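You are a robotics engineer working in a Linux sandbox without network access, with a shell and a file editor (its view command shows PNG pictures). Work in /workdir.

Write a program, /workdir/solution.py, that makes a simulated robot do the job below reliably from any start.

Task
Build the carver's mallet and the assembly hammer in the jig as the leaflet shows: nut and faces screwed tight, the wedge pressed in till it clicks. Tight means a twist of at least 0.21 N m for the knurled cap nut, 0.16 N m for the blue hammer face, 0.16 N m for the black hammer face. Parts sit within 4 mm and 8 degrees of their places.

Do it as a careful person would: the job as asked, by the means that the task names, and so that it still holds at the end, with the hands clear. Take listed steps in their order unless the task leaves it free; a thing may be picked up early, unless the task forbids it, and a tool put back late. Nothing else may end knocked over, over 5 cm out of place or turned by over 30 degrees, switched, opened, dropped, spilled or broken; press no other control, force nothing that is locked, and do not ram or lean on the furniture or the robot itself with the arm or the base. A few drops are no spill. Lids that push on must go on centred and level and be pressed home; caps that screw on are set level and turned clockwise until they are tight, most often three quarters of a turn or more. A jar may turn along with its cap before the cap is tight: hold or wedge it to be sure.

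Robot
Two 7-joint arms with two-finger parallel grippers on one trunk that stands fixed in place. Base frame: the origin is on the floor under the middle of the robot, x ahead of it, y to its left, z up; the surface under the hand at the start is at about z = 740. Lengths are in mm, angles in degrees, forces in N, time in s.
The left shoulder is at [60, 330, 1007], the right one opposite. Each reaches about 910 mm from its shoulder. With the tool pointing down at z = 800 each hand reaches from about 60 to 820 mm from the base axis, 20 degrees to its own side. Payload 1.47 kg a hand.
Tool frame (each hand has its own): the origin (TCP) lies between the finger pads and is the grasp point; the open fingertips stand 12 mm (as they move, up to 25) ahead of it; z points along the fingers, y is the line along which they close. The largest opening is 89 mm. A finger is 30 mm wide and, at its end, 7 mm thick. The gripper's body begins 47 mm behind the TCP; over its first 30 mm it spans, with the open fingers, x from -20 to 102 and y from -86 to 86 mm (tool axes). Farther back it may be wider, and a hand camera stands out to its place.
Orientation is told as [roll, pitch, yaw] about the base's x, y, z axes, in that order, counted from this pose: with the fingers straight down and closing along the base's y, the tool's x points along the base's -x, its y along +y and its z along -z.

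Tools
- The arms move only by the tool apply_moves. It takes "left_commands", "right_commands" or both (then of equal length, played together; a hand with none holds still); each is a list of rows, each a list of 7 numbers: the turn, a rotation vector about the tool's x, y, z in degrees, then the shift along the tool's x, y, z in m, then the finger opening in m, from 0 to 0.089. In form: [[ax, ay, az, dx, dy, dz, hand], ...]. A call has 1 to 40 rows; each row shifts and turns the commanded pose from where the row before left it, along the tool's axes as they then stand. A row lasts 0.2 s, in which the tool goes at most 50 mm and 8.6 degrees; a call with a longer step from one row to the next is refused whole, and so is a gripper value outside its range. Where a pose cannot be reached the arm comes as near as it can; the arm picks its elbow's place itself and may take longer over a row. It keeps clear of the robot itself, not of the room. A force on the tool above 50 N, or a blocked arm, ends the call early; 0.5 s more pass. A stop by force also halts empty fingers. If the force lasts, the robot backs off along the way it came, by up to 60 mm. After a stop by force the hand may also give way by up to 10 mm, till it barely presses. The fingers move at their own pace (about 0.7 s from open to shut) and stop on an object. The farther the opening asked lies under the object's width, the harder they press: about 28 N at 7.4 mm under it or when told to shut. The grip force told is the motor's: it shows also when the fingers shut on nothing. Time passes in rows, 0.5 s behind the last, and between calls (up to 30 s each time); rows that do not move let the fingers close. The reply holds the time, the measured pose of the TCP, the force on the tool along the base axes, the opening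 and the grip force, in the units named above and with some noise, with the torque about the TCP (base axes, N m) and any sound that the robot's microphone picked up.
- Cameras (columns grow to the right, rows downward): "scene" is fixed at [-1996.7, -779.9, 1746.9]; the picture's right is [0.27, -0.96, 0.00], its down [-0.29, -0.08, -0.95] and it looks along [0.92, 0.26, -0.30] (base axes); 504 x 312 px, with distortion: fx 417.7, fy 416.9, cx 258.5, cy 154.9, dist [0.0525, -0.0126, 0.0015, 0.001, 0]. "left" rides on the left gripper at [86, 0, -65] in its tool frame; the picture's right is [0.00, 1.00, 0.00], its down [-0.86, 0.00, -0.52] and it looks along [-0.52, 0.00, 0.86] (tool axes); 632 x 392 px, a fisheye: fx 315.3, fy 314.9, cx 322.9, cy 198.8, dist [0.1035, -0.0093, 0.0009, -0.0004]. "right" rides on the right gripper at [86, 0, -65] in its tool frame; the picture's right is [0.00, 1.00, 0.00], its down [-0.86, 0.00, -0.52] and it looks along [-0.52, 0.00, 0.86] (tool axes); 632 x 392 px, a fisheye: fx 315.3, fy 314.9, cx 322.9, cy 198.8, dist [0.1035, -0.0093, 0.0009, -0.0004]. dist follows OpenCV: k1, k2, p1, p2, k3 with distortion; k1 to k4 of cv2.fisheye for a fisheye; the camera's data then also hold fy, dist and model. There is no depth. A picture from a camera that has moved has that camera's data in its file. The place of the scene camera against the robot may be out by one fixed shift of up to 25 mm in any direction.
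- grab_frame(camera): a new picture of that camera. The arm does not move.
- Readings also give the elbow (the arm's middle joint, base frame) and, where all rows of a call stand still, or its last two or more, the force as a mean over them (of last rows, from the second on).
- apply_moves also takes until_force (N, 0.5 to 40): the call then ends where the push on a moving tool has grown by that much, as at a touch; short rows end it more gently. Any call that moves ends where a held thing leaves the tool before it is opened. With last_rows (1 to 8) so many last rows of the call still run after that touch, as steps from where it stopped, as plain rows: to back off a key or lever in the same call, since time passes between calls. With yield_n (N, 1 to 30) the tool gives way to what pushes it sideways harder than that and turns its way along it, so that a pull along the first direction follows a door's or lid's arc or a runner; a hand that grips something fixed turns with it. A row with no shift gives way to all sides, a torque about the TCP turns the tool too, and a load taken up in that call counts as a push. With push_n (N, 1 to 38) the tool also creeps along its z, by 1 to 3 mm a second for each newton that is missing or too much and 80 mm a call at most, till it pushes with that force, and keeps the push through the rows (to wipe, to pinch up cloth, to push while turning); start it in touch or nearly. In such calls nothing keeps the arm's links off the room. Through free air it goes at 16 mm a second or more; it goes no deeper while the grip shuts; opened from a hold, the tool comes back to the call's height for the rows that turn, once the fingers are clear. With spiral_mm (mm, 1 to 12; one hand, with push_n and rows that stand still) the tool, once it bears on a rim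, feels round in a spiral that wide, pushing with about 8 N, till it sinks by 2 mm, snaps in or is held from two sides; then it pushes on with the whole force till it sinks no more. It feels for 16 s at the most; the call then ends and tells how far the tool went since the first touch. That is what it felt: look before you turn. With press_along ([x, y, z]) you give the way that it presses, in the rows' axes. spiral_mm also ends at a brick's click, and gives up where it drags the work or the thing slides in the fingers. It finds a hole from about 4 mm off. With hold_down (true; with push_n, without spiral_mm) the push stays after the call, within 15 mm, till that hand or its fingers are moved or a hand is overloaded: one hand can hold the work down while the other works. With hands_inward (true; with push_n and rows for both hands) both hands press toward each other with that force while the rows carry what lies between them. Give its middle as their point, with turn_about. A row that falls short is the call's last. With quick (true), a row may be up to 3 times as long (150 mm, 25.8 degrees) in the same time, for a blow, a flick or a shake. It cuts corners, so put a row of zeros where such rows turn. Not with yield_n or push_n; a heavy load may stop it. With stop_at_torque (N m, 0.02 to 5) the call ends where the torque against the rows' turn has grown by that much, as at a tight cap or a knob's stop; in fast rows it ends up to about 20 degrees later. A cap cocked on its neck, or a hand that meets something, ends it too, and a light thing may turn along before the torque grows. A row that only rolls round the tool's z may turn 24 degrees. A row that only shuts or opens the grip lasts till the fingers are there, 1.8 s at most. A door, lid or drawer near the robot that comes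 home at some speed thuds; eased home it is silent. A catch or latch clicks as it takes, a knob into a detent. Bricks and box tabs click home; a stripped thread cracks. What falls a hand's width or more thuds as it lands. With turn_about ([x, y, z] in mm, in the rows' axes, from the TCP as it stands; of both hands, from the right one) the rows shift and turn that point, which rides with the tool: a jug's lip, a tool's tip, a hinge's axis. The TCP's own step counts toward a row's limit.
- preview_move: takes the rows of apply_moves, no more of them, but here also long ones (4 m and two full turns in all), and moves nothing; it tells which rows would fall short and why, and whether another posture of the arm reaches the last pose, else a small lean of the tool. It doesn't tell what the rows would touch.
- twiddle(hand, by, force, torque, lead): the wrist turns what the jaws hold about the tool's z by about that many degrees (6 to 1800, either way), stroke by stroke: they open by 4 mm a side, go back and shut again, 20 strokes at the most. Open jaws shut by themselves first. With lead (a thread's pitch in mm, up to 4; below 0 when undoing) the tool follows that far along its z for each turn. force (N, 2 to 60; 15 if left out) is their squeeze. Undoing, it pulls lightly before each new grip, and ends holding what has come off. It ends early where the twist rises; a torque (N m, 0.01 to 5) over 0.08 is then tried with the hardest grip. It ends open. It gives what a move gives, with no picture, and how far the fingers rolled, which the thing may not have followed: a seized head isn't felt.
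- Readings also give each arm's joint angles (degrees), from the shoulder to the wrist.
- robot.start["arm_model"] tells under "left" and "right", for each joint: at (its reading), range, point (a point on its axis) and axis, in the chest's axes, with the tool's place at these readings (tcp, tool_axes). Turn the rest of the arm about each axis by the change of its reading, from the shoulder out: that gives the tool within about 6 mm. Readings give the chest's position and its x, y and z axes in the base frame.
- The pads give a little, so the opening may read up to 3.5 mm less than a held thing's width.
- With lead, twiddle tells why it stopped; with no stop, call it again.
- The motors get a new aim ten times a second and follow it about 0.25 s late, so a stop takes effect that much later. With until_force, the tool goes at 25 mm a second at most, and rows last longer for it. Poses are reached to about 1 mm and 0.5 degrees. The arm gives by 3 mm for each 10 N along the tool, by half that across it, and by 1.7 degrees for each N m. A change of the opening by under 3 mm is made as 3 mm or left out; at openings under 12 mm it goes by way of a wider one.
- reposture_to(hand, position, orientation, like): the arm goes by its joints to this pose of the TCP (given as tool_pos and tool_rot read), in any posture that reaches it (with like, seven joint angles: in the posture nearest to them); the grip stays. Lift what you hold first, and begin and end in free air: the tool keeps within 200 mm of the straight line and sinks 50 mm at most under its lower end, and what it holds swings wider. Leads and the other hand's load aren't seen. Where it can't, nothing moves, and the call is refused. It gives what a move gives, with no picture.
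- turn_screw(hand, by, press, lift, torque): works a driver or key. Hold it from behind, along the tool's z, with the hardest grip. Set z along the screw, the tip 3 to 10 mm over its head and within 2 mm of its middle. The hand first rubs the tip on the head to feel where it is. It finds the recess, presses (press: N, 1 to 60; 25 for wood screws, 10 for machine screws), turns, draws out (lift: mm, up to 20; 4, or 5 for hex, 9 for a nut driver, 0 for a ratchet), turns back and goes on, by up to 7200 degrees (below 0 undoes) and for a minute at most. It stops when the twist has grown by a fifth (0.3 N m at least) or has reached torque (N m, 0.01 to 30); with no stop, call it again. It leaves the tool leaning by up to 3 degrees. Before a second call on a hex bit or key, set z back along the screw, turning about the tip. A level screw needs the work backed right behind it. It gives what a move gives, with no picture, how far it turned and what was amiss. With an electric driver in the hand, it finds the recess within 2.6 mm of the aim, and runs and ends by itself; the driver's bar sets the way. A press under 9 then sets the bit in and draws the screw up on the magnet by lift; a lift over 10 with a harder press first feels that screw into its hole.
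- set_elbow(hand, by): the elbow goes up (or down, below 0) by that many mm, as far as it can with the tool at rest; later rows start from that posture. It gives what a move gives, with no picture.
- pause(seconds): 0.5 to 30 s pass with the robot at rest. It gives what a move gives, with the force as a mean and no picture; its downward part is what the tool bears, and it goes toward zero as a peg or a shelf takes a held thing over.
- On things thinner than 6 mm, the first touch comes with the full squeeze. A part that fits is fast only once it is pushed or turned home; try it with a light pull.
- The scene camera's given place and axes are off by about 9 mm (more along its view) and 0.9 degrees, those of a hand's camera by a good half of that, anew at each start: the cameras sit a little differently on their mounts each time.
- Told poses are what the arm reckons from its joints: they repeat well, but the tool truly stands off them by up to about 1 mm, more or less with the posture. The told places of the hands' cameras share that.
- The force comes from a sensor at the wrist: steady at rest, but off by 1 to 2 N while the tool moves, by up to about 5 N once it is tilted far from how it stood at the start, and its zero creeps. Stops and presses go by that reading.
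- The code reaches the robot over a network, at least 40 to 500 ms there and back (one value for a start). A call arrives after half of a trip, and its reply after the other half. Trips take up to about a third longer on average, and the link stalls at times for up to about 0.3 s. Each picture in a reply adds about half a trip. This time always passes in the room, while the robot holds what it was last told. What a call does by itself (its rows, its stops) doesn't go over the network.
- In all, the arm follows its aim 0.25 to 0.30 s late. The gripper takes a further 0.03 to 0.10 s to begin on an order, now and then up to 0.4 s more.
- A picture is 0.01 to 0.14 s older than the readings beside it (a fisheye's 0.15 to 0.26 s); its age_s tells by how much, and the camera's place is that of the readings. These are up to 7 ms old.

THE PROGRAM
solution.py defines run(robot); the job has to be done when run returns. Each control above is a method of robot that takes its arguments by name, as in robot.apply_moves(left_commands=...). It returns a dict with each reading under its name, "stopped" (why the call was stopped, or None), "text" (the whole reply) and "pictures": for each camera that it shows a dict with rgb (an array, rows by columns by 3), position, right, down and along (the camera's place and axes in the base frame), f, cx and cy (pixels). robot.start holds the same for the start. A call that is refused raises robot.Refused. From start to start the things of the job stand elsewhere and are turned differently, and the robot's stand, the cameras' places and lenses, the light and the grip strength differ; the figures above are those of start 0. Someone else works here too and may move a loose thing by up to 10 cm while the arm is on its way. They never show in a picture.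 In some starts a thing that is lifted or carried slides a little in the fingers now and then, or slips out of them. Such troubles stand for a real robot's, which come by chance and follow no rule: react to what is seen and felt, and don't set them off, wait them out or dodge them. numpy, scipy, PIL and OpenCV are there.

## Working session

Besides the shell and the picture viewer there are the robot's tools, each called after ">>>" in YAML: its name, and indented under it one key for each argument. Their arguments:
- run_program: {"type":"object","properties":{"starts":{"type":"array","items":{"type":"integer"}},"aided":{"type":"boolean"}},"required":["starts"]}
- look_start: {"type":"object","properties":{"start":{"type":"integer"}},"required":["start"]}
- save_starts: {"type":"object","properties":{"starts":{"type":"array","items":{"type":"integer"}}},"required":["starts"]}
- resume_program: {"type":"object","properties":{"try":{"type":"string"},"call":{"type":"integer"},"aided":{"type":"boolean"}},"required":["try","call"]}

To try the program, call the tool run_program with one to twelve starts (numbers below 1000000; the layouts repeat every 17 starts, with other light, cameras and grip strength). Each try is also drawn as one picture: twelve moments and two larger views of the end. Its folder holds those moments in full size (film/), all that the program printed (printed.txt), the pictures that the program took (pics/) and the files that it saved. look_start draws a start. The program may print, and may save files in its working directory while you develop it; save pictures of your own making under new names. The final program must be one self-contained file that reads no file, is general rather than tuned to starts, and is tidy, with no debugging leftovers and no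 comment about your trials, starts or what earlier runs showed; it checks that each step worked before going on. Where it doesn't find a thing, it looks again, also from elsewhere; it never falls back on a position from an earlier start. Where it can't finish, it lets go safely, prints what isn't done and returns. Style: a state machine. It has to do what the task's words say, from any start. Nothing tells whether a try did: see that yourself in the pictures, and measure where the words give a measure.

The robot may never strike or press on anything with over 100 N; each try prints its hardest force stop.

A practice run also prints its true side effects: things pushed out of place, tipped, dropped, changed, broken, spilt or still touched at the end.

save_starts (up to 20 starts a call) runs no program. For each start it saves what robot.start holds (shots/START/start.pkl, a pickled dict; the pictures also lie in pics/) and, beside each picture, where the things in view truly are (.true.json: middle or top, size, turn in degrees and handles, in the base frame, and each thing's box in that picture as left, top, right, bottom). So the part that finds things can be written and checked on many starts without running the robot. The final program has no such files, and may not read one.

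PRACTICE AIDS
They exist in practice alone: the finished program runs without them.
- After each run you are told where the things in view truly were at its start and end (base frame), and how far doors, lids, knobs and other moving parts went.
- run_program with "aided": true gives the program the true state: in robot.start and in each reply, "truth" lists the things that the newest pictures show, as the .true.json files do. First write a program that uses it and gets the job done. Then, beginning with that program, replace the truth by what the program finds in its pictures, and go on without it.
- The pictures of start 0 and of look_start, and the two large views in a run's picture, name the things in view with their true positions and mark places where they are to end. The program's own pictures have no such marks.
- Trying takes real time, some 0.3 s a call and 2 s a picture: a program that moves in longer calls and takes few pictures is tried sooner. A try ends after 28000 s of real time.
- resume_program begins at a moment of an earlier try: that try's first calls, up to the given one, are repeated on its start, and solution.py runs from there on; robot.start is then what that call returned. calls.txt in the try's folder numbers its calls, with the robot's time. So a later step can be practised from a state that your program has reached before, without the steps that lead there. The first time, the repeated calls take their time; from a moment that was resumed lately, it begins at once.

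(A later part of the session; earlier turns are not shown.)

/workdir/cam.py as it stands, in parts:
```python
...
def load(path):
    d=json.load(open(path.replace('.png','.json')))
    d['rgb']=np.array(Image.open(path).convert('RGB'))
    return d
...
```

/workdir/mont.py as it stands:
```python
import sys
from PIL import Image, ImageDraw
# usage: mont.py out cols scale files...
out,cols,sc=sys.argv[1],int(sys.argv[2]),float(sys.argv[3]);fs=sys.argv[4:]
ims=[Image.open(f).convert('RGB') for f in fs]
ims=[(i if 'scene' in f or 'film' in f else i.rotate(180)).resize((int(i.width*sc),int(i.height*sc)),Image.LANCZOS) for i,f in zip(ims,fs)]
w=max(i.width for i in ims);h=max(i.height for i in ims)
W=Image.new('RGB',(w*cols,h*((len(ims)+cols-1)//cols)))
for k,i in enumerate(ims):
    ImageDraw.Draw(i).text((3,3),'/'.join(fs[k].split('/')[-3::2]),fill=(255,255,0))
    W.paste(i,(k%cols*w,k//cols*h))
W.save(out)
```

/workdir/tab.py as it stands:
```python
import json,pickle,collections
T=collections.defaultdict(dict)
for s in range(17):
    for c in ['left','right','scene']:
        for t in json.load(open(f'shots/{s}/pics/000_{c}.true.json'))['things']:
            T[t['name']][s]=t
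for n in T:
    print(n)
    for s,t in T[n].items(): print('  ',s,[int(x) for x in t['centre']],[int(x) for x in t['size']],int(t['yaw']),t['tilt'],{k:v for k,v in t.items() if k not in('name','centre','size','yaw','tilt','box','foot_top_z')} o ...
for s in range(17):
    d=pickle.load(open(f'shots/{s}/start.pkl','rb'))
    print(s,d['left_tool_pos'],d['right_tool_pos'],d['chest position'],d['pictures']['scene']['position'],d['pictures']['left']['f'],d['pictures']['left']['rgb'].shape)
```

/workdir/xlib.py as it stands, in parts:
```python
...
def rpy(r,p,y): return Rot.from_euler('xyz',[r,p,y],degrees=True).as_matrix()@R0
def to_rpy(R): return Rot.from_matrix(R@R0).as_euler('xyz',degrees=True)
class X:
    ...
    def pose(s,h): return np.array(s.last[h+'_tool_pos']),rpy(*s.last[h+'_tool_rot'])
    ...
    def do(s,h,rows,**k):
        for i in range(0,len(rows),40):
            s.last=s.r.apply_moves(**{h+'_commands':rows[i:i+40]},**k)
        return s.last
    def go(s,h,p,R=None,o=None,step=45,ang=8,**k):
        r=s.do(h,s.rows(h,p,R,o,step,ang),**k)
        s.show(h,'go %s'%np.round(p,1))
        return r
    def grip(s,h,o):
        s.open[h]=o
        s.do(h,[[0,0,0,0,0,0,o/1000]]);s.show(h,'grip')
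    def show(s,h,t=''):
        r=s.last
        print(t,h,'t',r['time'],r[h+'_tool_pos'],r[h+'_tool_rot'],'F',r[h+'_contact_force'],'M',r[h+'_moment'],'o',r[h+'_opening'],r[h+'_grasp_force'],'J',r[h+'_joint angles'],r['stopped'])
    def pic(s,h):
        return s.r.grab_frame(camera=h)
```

View /workdir/v/b.png

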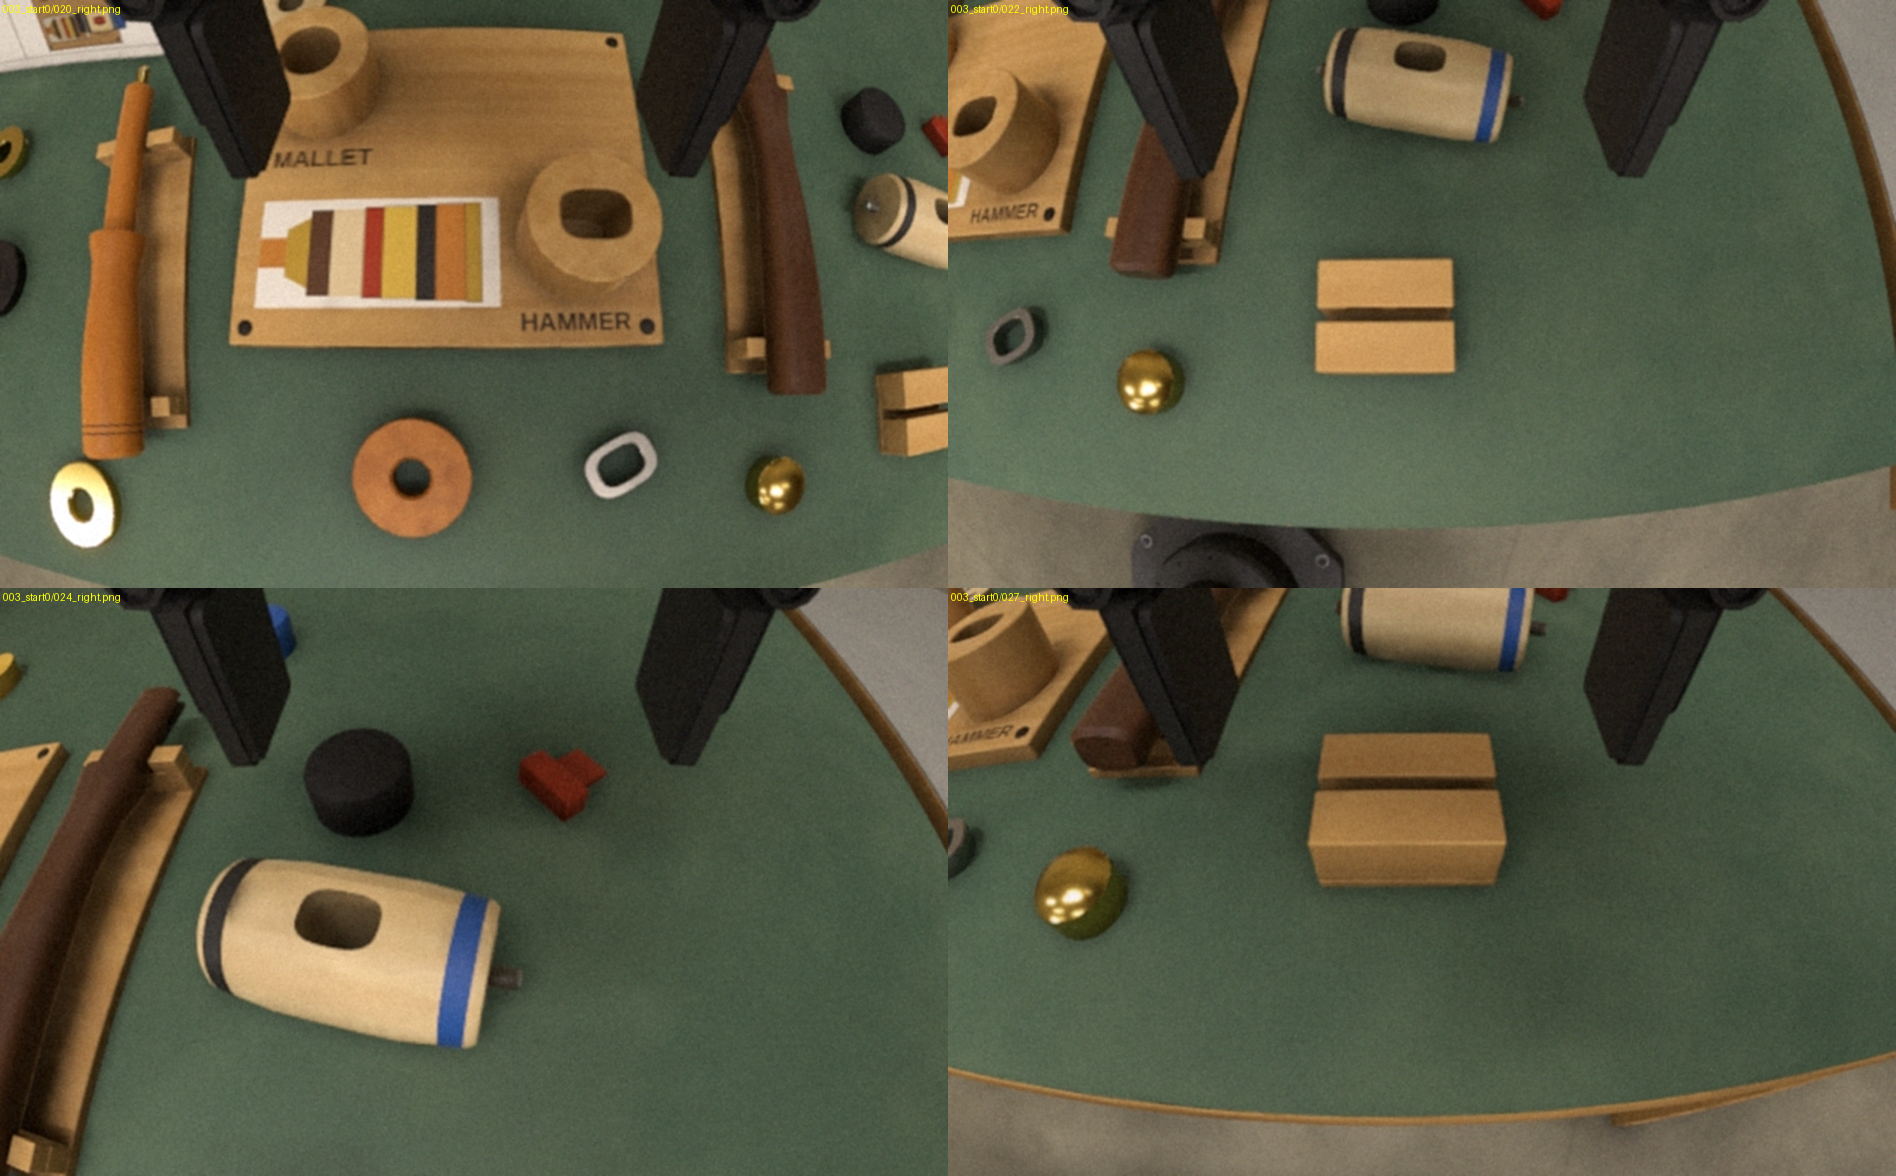

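View /workdir/v/m1.png

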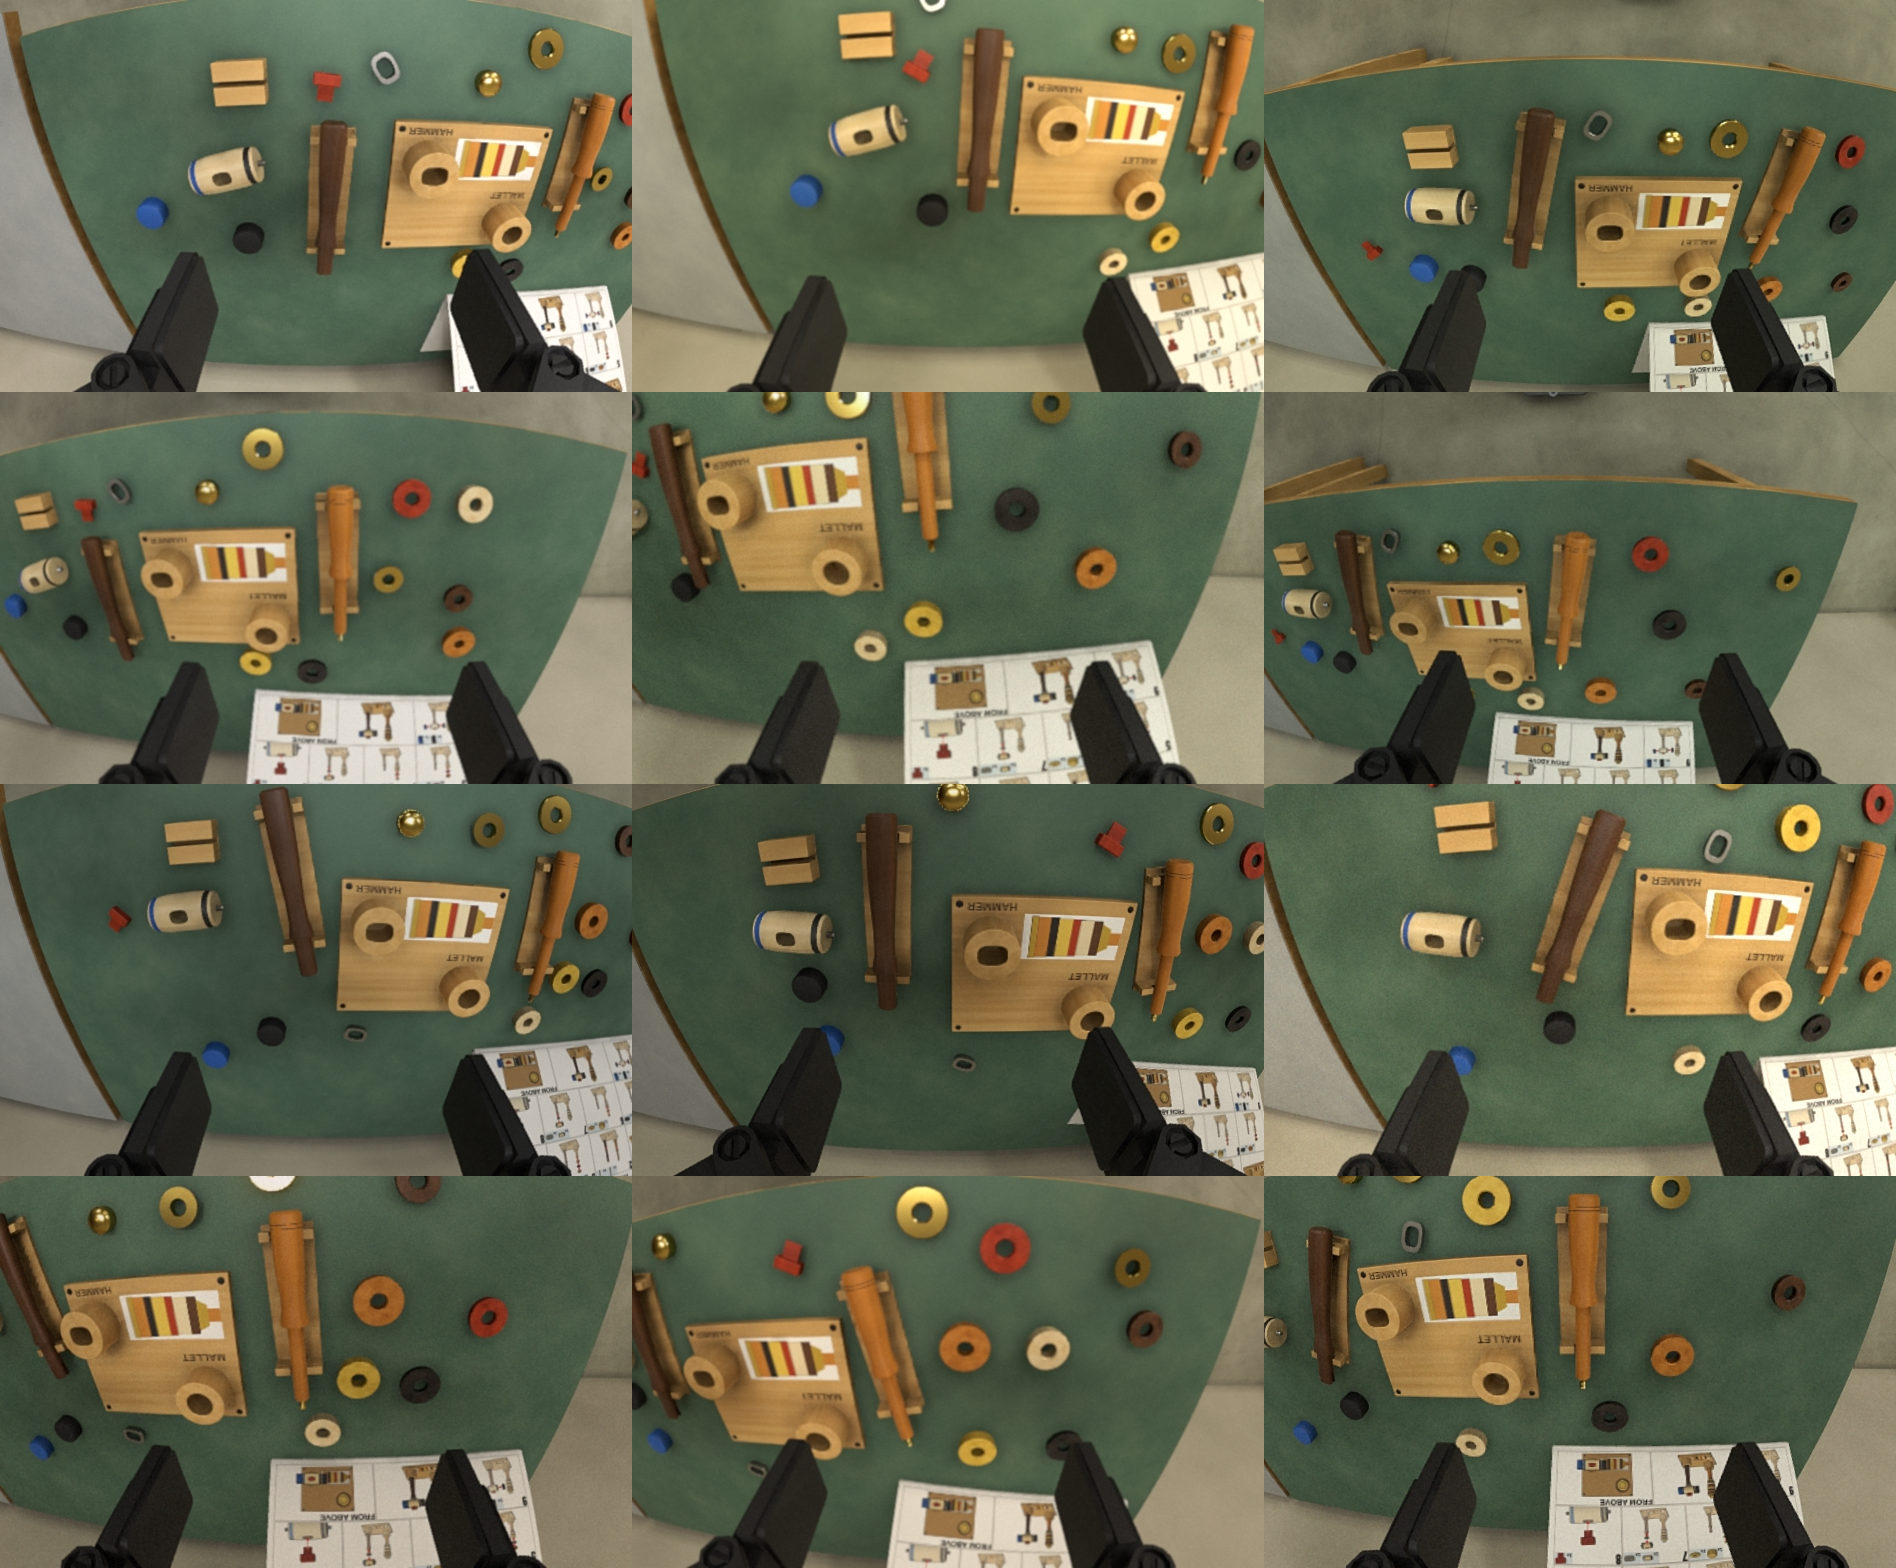

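View /workdir/v/m2.png

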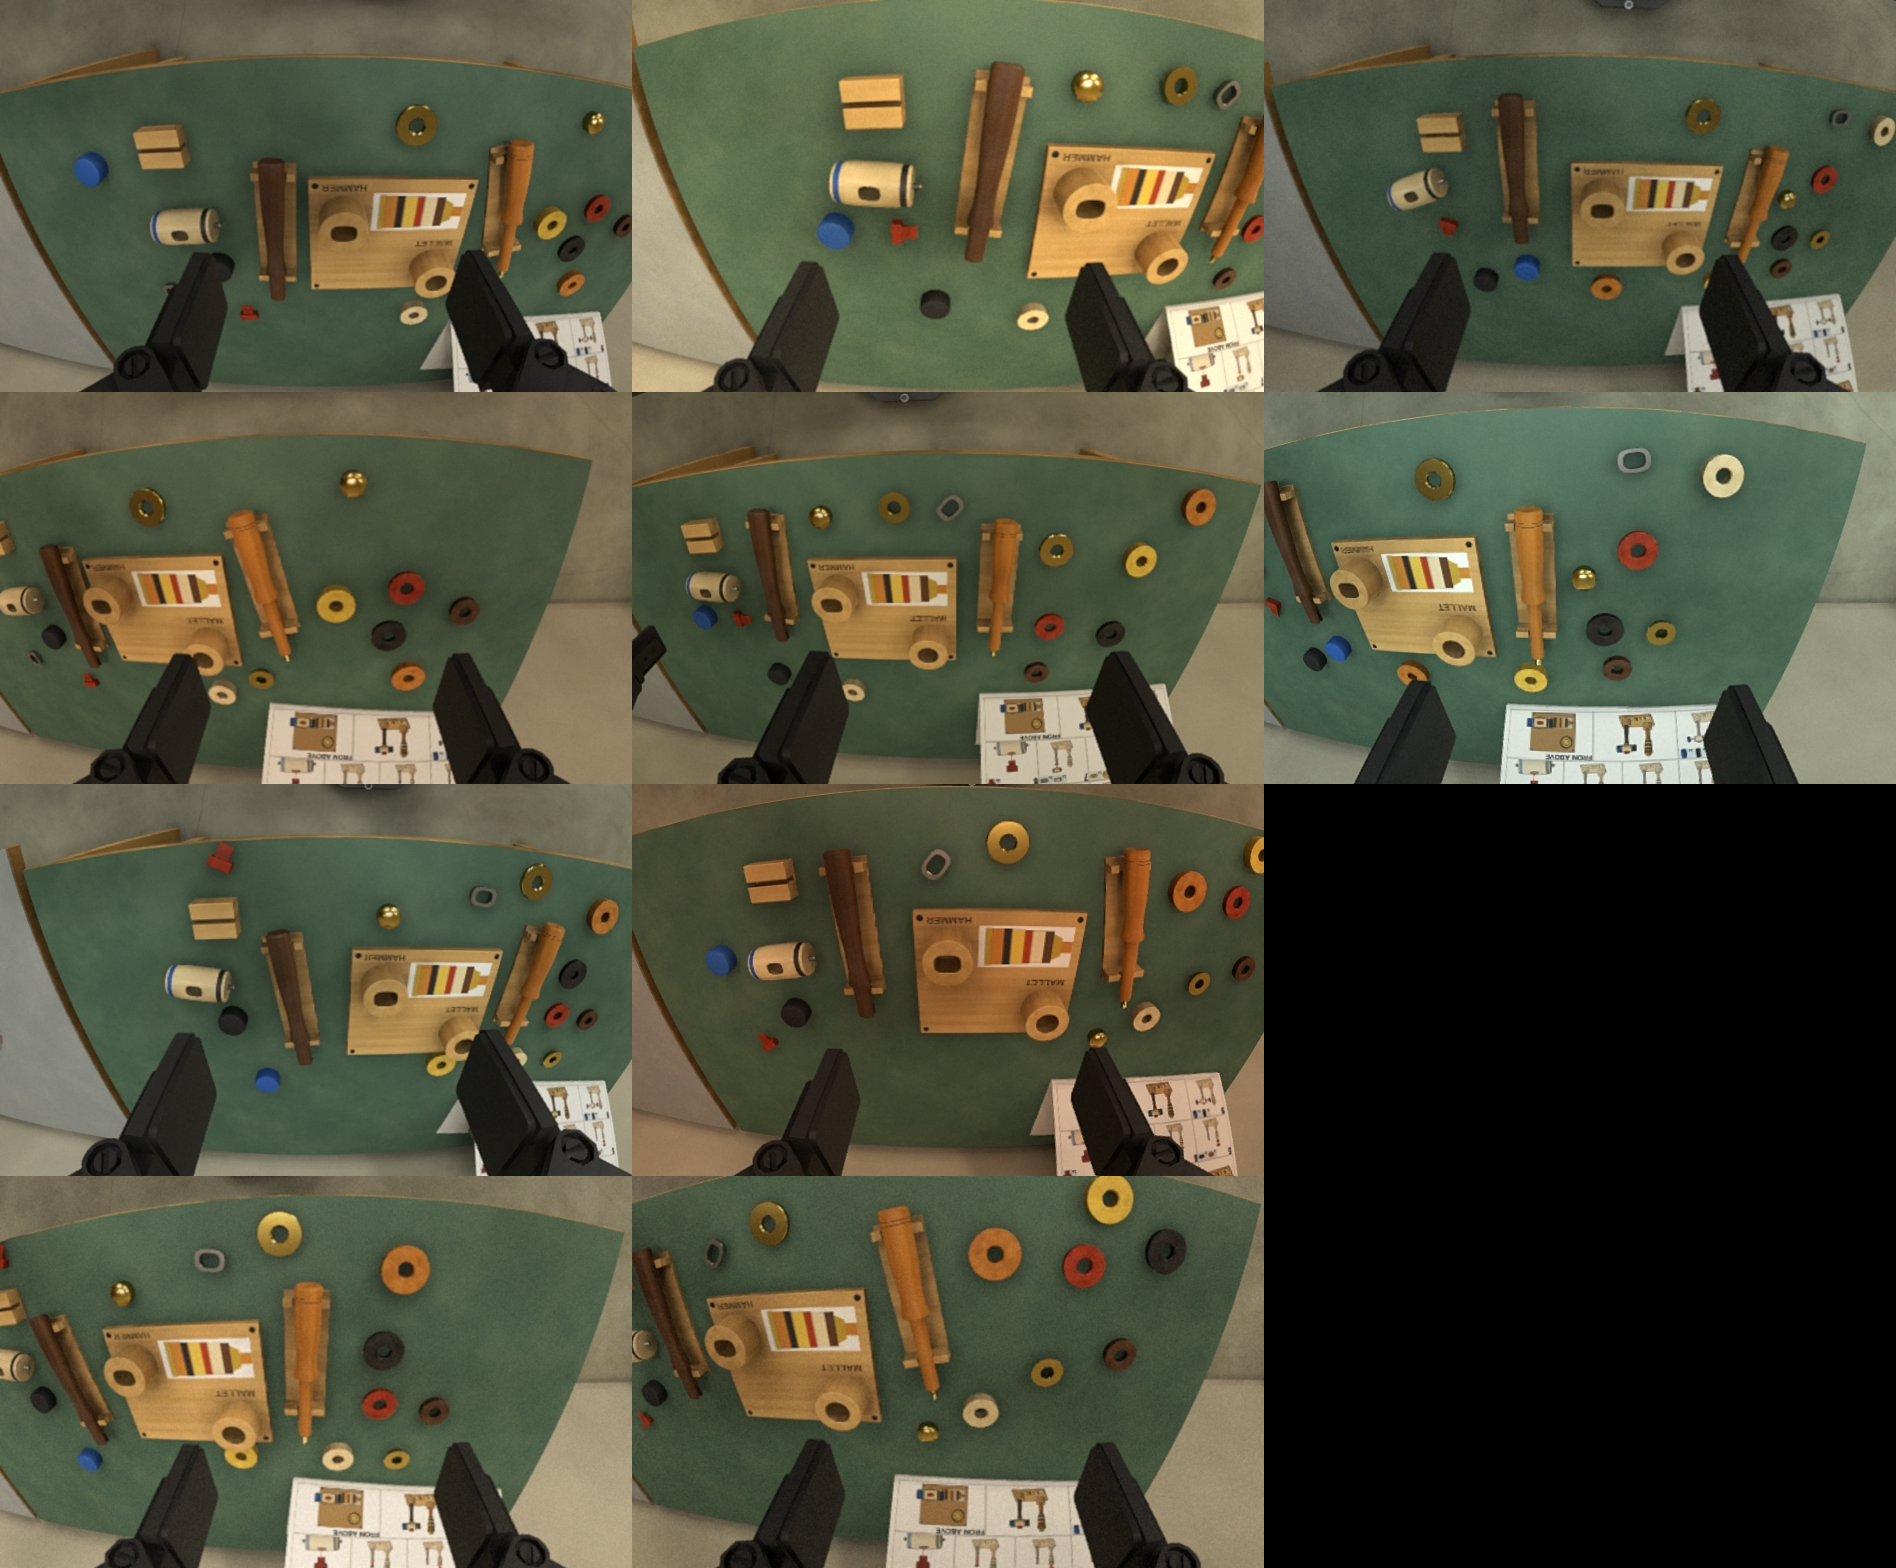

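```bash
cd /workdir
cat > kin.py <<'E'
import numpy as np
from scipy.spatial.transform import Rotation as Rot
def rodr(a,t):
    K=np.array([[0,-a[2],a[1]],[a[2],0,-a[0]],[-a[1],a[0],0]])
    return np.eye(3)+np.sin(t)*K+(1-np.cos(t))*K@K
class Kin:
    def __init__(s,start,h):
        m=start['arm_model'][h];C=np.array(start['chest axes']).T;c=np.array(start['chest position'])
        s.q0=np.array(m['at']);s.lim=np.array(m['range'])
        s.pt=np.array(m['point'])@C.T+c;s.ax=np.array(m['axis'])@C.T;s.ax/=np.linalg.norm(s.ax,axis=1)[:,None]
        s.tcp=C@np.array(m['tcp'])+c;s.R=C@np.array(m['tool_axes']).T
    def fk(s,q):
        R=np.eye(3);t=np.zeros(3);P=[];A=[]
        for i in range(7):
            P.append(R@s.pt[i]+t);A.append(R@s.ax[i])
            Ri=rodr(s.ax[i],np.radians(q[i]-s.q0[i]));t=t+R@(s.pt[i]-Ri@s.pt[i]);R=R@Ri
        return R@s.tcp+t,R@s.R,np.array(P),np.array(A)
    def ik(s,p,R,q,it=80,pull=0.1):
        q=np.array(q,float)
        for k in range(it):
            pp,RR,P,A=s.fk(q)
            e=np.r_[(p-pp)/300,Rot.from_matrix(R@RR.T).as_rotvec()]
            J=np.r_[np.cross(A,pp-P).T/300,A.T]
            Ji=J.T@np.linalg.inv(J@J.T+1e-3*np.eye(6))
            g=np.zeros(7);g[2]=-np.radians(q[2])*pull*(k<it-10)
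            d=np.degrees(Ji@e+g-Ji@J@g);d*=min(1,20/max(1e-9,np.abs(d).max()))
            q=np.clip(q+d,s.lim[:,0]+3,s.lim[:,1]-3)
        return q,np.linalg.norm(e)*300
E
python3 -c "
from kin import *; from xlib import *
np.set_printoptions(precision=1,suppress=True,linewidth=150)
d=pickle.load(open('shots/0/start.pkl','rb'))
for h in ['left','right']:
    k=Kin(d,h);print(*k.fk(np.zeros(7)),sep='\n')
k=Kin(d,'left')
print(k.ik(np.array([600,0,950]),rpy(0,0,180),[30,0,0,100,0,70,0]))
k=Kin(d,'right')
print(k.ik(np.array([600,0,950]),rpy(0,0,180),[30,0,0,100,0,70,0]))
"

```

```text
[ -40.9  329.8 1889.6]
[[-1.  0.  0.]
 [-0. -1. -0.]
 [ 0. -0.  1.]]
[[  60.   329.8 1007.1]
 [  60.   329.8 1007.1]
 [  60.   329.8 1300.1]
 [ 112.4  329.9 1300.1]
 [  35.   329.8 1642.7]
 [  35.   329.8 1642.7]
 [ -41.   329.8 1739.8]]
[[ 0.  0. -1.]
 [-0.  1.  0.]
 [-0.  0. -1.]
 [-0.  1.  0.]
 [-0.  0. -1.]
 [-0.  1.  0.]
 [-0.  0. -1.]]
[ -40.6 -330.3 1889.3]
[[-1.  0.  0.]
 [-0. -1.  0.]
 [ 0.  0.  1.]]
[[  60.2 -330.2 1007.1]
 [  60.2 -330.2 1007.1]
 [  60.2 -330.1 1300.1]
 [ 112.8 -330.1 1300.1]
 [  35.4 -330.2 1642.5]
 [  35.4 -330.2 1642.5]
 [ -40.6 -330.2 1739.5]]
[[ 0.  0.  1.]
 [-0.  1.  0.]
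 [ 0. -0.  1.]
 [-0.  1.  0.]
 [ 0.  0.  1.]
 [-0.  1. -0.]
 [ 0.  0.  1.]]
(array([31.4, 33.8, -0. , 73. ,  0. , 73.2, 31.4]), np.float64(1.8632571220853566e-13))
(array([31.4, 33.8, -0. , 73. ,  0. , 73.2, 31.5]), np.float64(4.382419757316741e-13))
```

```bash
cd /workdir; cat >> xlib.py <<'E'
CAMP=np.array([86,0,-65.]);CAMA=np.array([-0.517,0,0.856])
def lookpose(t,d,yaw,pitch):
    R=rpy(0,pitch,yaw);return np.array(t,float)-R@(CAMP+CAMA*d),R
def repo(x,h,p,R):
    k=x.kin[h];sh=k.pt[0];az=np.degrees(np.arctan2(p[1]-sh[1],p[0]-sh[0]))*(-1 if h=='left' else 1)
    best=None
    for j7 in (0,-120,120):
        q,e=k.ik(np.array(p,float),R,[az,10,0,100,0,70,j7])
        c=e*100+abs(q[2])+abs(q[4])*.3
        if best is None or c<best[0]:best=(c,q,e)
    try:
        x.last=x.r.reposture_to(hand=h,position=[float(v) for v in p],orientation=[float(v) for v in to_rpy(R)],like=[float(v) for v in best[1]])
    except x.r.Refused as ex:
        print('refused',p,ex,best);return False
    x.show(h,'repo %s %s %s'%(np.round(p,1),np.round(to_rpy(R),1),np.round(best[1])))
    return True
def look(x,h,t,d,yaw,pitch):
    if repo(x,h,*lookpose(t,d,yaw,pitch)): return x.pic(h)
E
cat > e2.py <<'E'
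import time
def run(robot):
    x=X(robot);x.kin={h:Kin(robot.start,h) for h in('left','right')}
    repo(x,'left',[330,480,1100],rpy(0,0,180)); print(x.last['text'])
    h='right'
    repo(x,h,[500,-200,1000],rpy(0,0,180))
    for i in range(3): x.do(h,[[0,0,0,0,0,0,.089]]);x.show(h,'zero')
    x.last=robot.pause(seconds=0.5);x.show(h,'pause')
    for i in range(5): x.do(h,[[0,0,0,.0005,0,0,.089]]);x.show(h,'x.5')
    for i in range(3):
        x.do(h,[[0,0,0,.02,0,0,.089]]);x.show(h,'x20')
        x.do(h,[[0,0,0,-.02,0,0,.089]]);x.show(h,'x-20')
    for i in range(4): x.do(h,[[0,0,0,0,0,.003,.089]]);x.show(h,'z3')
    for i in range(3): x.do(h,[[0,0,0,0,0,.002,.089]]*5,until_force=5);x.show(h,'z10')
    J=[615,-50,760]
    for yaw,pitch,d in [(180,0,330),(180,30,300),(130,10,300),(90,0,300),(90,30,280),(40,10,300),(230,10,300),(270,30,280),(270,0,300),(320,0,300),(345,30,300)]:
        look(x,h,J,d,yaw,pitch)
    for t,d in [([568,-122,797],150),([459,-139,746],150),([439,-232,750],150),([590,-366,762],170),([679,-430,747],150),([500,-235,767],170),([600,-240,767],190),([700,-245,767],150)]:
        x.go(h,x.pose(h)[0]+[0,0,80])
        for yaw,pitch in [(330,10),(270,0),(180,25),(90,0)]:
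            look(x,h,t,d,yaw,pitch)
    repo(x,h,[400,-550,1000],rpy(0,0,180))
    for o in (89,70,50,30,15,0):
        x.grip(h,o);x.pic(h)
    h='left'
    for yaw,pitch,d in [(180,0,330),(180,30,300),(130,10,300),(90,0,300),(90,30,280),(40,10,300),(230,10,300),(270,30,280),(270,0,300),(15,30,300)]:
        look(x,h,J,d,yaw,pitch)
    for t,d in [([666,19,797],150),([480,125,770],170),([575,132,770],190),([660,140,770],160),([655,282,747],150),([422,165,744],150),([530,305,745],200)]:
        x.go(h,x.pose(h)[0]+[0,0,80])
        for yaw,pitch in [(30,10),(90,0),(90,30),(270,0)]:
            look(x,h,t,d,yaw,pitch)
E
cat kin.py xlib.py e2.py > solution.py
```

```text
(no output)
```

>>> run_program:
  starts: [0]
  aided: true

```text
start 0: the program ran to its end; ended at 310 s after 207 calls; force stops 0; side effects: none; picture: runs/004_start0/film.png
truly, at the start (base frame, mm): round mallet handle middle [575.0, 132.0, 770.0], turned -84.0 degrees; brass cone middle [655.0, 282.0, 747.0], turned -17.0 degrees; brown head ring middle [472.0, 303.0, 746.0], turned 63.0 degrees; cream head ring middle [747.0, 55.0, 749.0], turned -97.0 degrees; red head ring middle [555.0, 351.0, 745.0], turned -122.0 degrees; yellow head ring middle [818.0, -15.0, 749.0], turned -93.0 degrees; black head ring middle [560.0, 265.0, 745.0], turned -100.0 degrees; orange head ring middle [455.0, -34.0, 748.0], turned -78.0 degrees; brass disc middle [422.0, 165.0, 744.0], turned -103.0 degrees; oval hammer handle middle [607.0, -241.0, 767.0], turned -93.0 degrees; oval steel collar middle [459.0, -139.0, 746.0], turned -64.0 degrees; banded hammer head middle [590.0, -366.0, 762.0], turned 3.0 degrees; knurled cap nut middle [439.0, -232.0, 750.0], turned -155.0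 degrees; red wedge middle [679.0, -449.0, 747.0], turned -144.0 degrees; blue hammer face middle [805.0, -273.0, 752.0], turned -109.0 degrees; black hammer face middle [673.0, -357.0, 752.0], turned -87.0 degrees
truly, at the end (base frame, mm): round mallet handle middle [575.0, 132.0, 770.0], turned -84.0 degrees; brass cone middle [655.0, 282.0, 747.0], turned -17.0 degrees; brown head ring middle [472.0, 303.0, 746.0], turned 63.0 degrees; red head ring middle [555.0, 351.0, 745.0], turned -122.0 degrees; black head ring middle [560.0, 265.0, 745.0], turned -100.0 degrees; orange head ring middle [455.0, -34.0, 748.0], turned -78.0 degrees; brass disc middle [422.0, 165.0, 744.0], turned -103.0 degrees; oval hammer handle middle [607.0, -241.0, 767.0], turned -93.0 degrees; oval steel collar middle [459.0, -139.0, 746.0], turned -64.0 degrees; banded hammer head middle [590.0, -366.0, 762.0], turned 3.0 degrees; knurled cap nut middle [439.0, -232.0, 750.0], turned -155.0 degrees; red wedge middle [679.0, -449.0, 747.0], turned -144.0 degrees; blue hammer face middle [805.0, -273.0, 752.0], turned -109.0 degrees; black hammer face middle [673.0, -357.0, 752.0], turned -87.0 degrees; mallet rest middle [560.0, 129.0, 754.0], turned -84.0 degrees; leaflet middle [843.0, 337.0, 873.0], turned -97.0 degrees
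36.0, 59.6, -120.4] None
repo [655.  273.6 810.4] [  0.   0. -90.] [ 5. 35.  0. 95. -0. 50. 95.] left t 276.2 [655.2, 273.7, 810.8] [0.0, 0.0, -89.8] F [-0.7, -0.1, 0.2] M [0.0, -0.09, -0.02] o 88.8 0.1 J [5.3, 34.6, 0.1, 95.3, -0.1, 50.1, 95.7] None
go [655.2 273.7 890.8] left t 277.5 [654.9, 273.5, 890.7] [0.0, 0.0, -89.9] F [-0.8, -0.1, 0.5] M [-0.01, -0.13, 0.0] o 88.8 0.1 J [5.6, 28.4, -0.2, 91.3, 0.1, 60.3, 95.5] None
repo [438.7 174.7 805. ] [ 0. 10. 30.] [  19.    9.    0.  135.   11.   43. -139.] left t 283.0 [438.1, 174.9, 805.1] [0.1, 10.0, 29.9] F [-0.8, 0.0, 0.2] M [-0.01, -0.12, 0.0] o 88.8 0.0 J [15.7, 8.9, 3.6, 134.9, 10.2, 43.4, -138.7] None
repo [422.  173.4 807.4] [ 0.  0. 90.] [ 23.   2.  -0. 144.   0.  33. -67.] left t 285.4 [422.3, 173.4, 808.0] [0.0, 0.1, 90.2] F [-0.6, 0.0, 0.2] M [-0.01, -0.08, 0.0] o 88.8 0.1 J [22.2, 2.5, 1.1, 144.0, 0.0, 33.5, -66.5] None
repo [422.  204.  794.7] [ 0. 30. 90.] [   8.    4.   -0.  147.   55.   37. -129.] left t 287.6 [422.0, 204.5, 794.5] [0.0, 30.0, 90.1] F [-0.7, 0.0, 0.3] M [0.0, -0.07, 0.07] o 88.8 0.1 J [10.0, 4.2, -1.9, 147.2, 54.7, 37.5, -128.7] None
repo [422.  156.6 807.4] [  0.   0. -90.] [ 26.   4.   0. 143.   0.  34. 116.] left t 293.4 [421.8, 156.4, 807.8] [0.1, -0.1, -90.1] F [-0.4, -0.3, 0.4] M [0.02, -0.07, -0.01] o 88.8 0.0 J [28.8, 3.5, -3.2, 142.8, 0.4, 33.6, 115.2] None
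go [421.8 156.4 887.8] left t 294.6 [421.6, 156.4, 887.6] [0.2, -0.2, -90.1] F [-0.8, 0.0, 0.2] M [0.0, -0.11, -0.02] o 88.8 0.1 J [28.4, -6.9, -2.8, 138.6, -0.4, 48.0, 115.8] None
repo [531.1 305.7 852.6] [ 0. 10. 30.] [   1.   15.    0.  117.    6.   57. -153.] left t 300.7 [531.1, 305.5, 852.1] [0.1, 10.1, 29.8] F [-0.6, -0.2, 0.6] M [0.02, -0.11, 0.0] o 88.8 0.0 J [-0.6, 15.0, 1.6, 116.7, 5.5, 57.2, -152.6] None
repo [530.  287.6 851.2] [ 0.  0. 90.] [  5.  10.  -0. 126.   0.  45. -85.] left t 303.1 [530.1, 287.5, 851.5] [0.1, 0.1, 90.1] F [-0.9, -0.3, 0.5] M [0.03, -0.12, -0.01] o 88.8 0.0 J [8.4, 9.6, -3.3, 125.8, 0.9, 44.7, -85.4] None
repo [530.  343.  845.7] [ 0. 30. 90.] [ -13.   15.   -0.  121.   36.   57. -127.] left t 304.9 [529.5, 342.8, 845.4] [0.2, 29.9, 90.3] F [-0.7, -0.1, 0.6] M [0.04, -0.07, 0.07] o 88.8 0.1 J [-10.4, 15.3, -3.1, 121.0, 36.2, 57.3, -126.8] None
repo [530.  322.4 851.2] [  0.   0. -90.] [  1.   9.   0. 126.  -0.  45.  91.] left t 310.1 [529.8, 322.2, 851.5] [0.2, 0.2, -90.0] F [-0.8, 0.0, 0.5] M [-0.01, -0.11, -0.02] o 88.8 0.0 J [4.6, 9.0, -3.7, 126.5, 0.5, 44.3, 90.6] None
```

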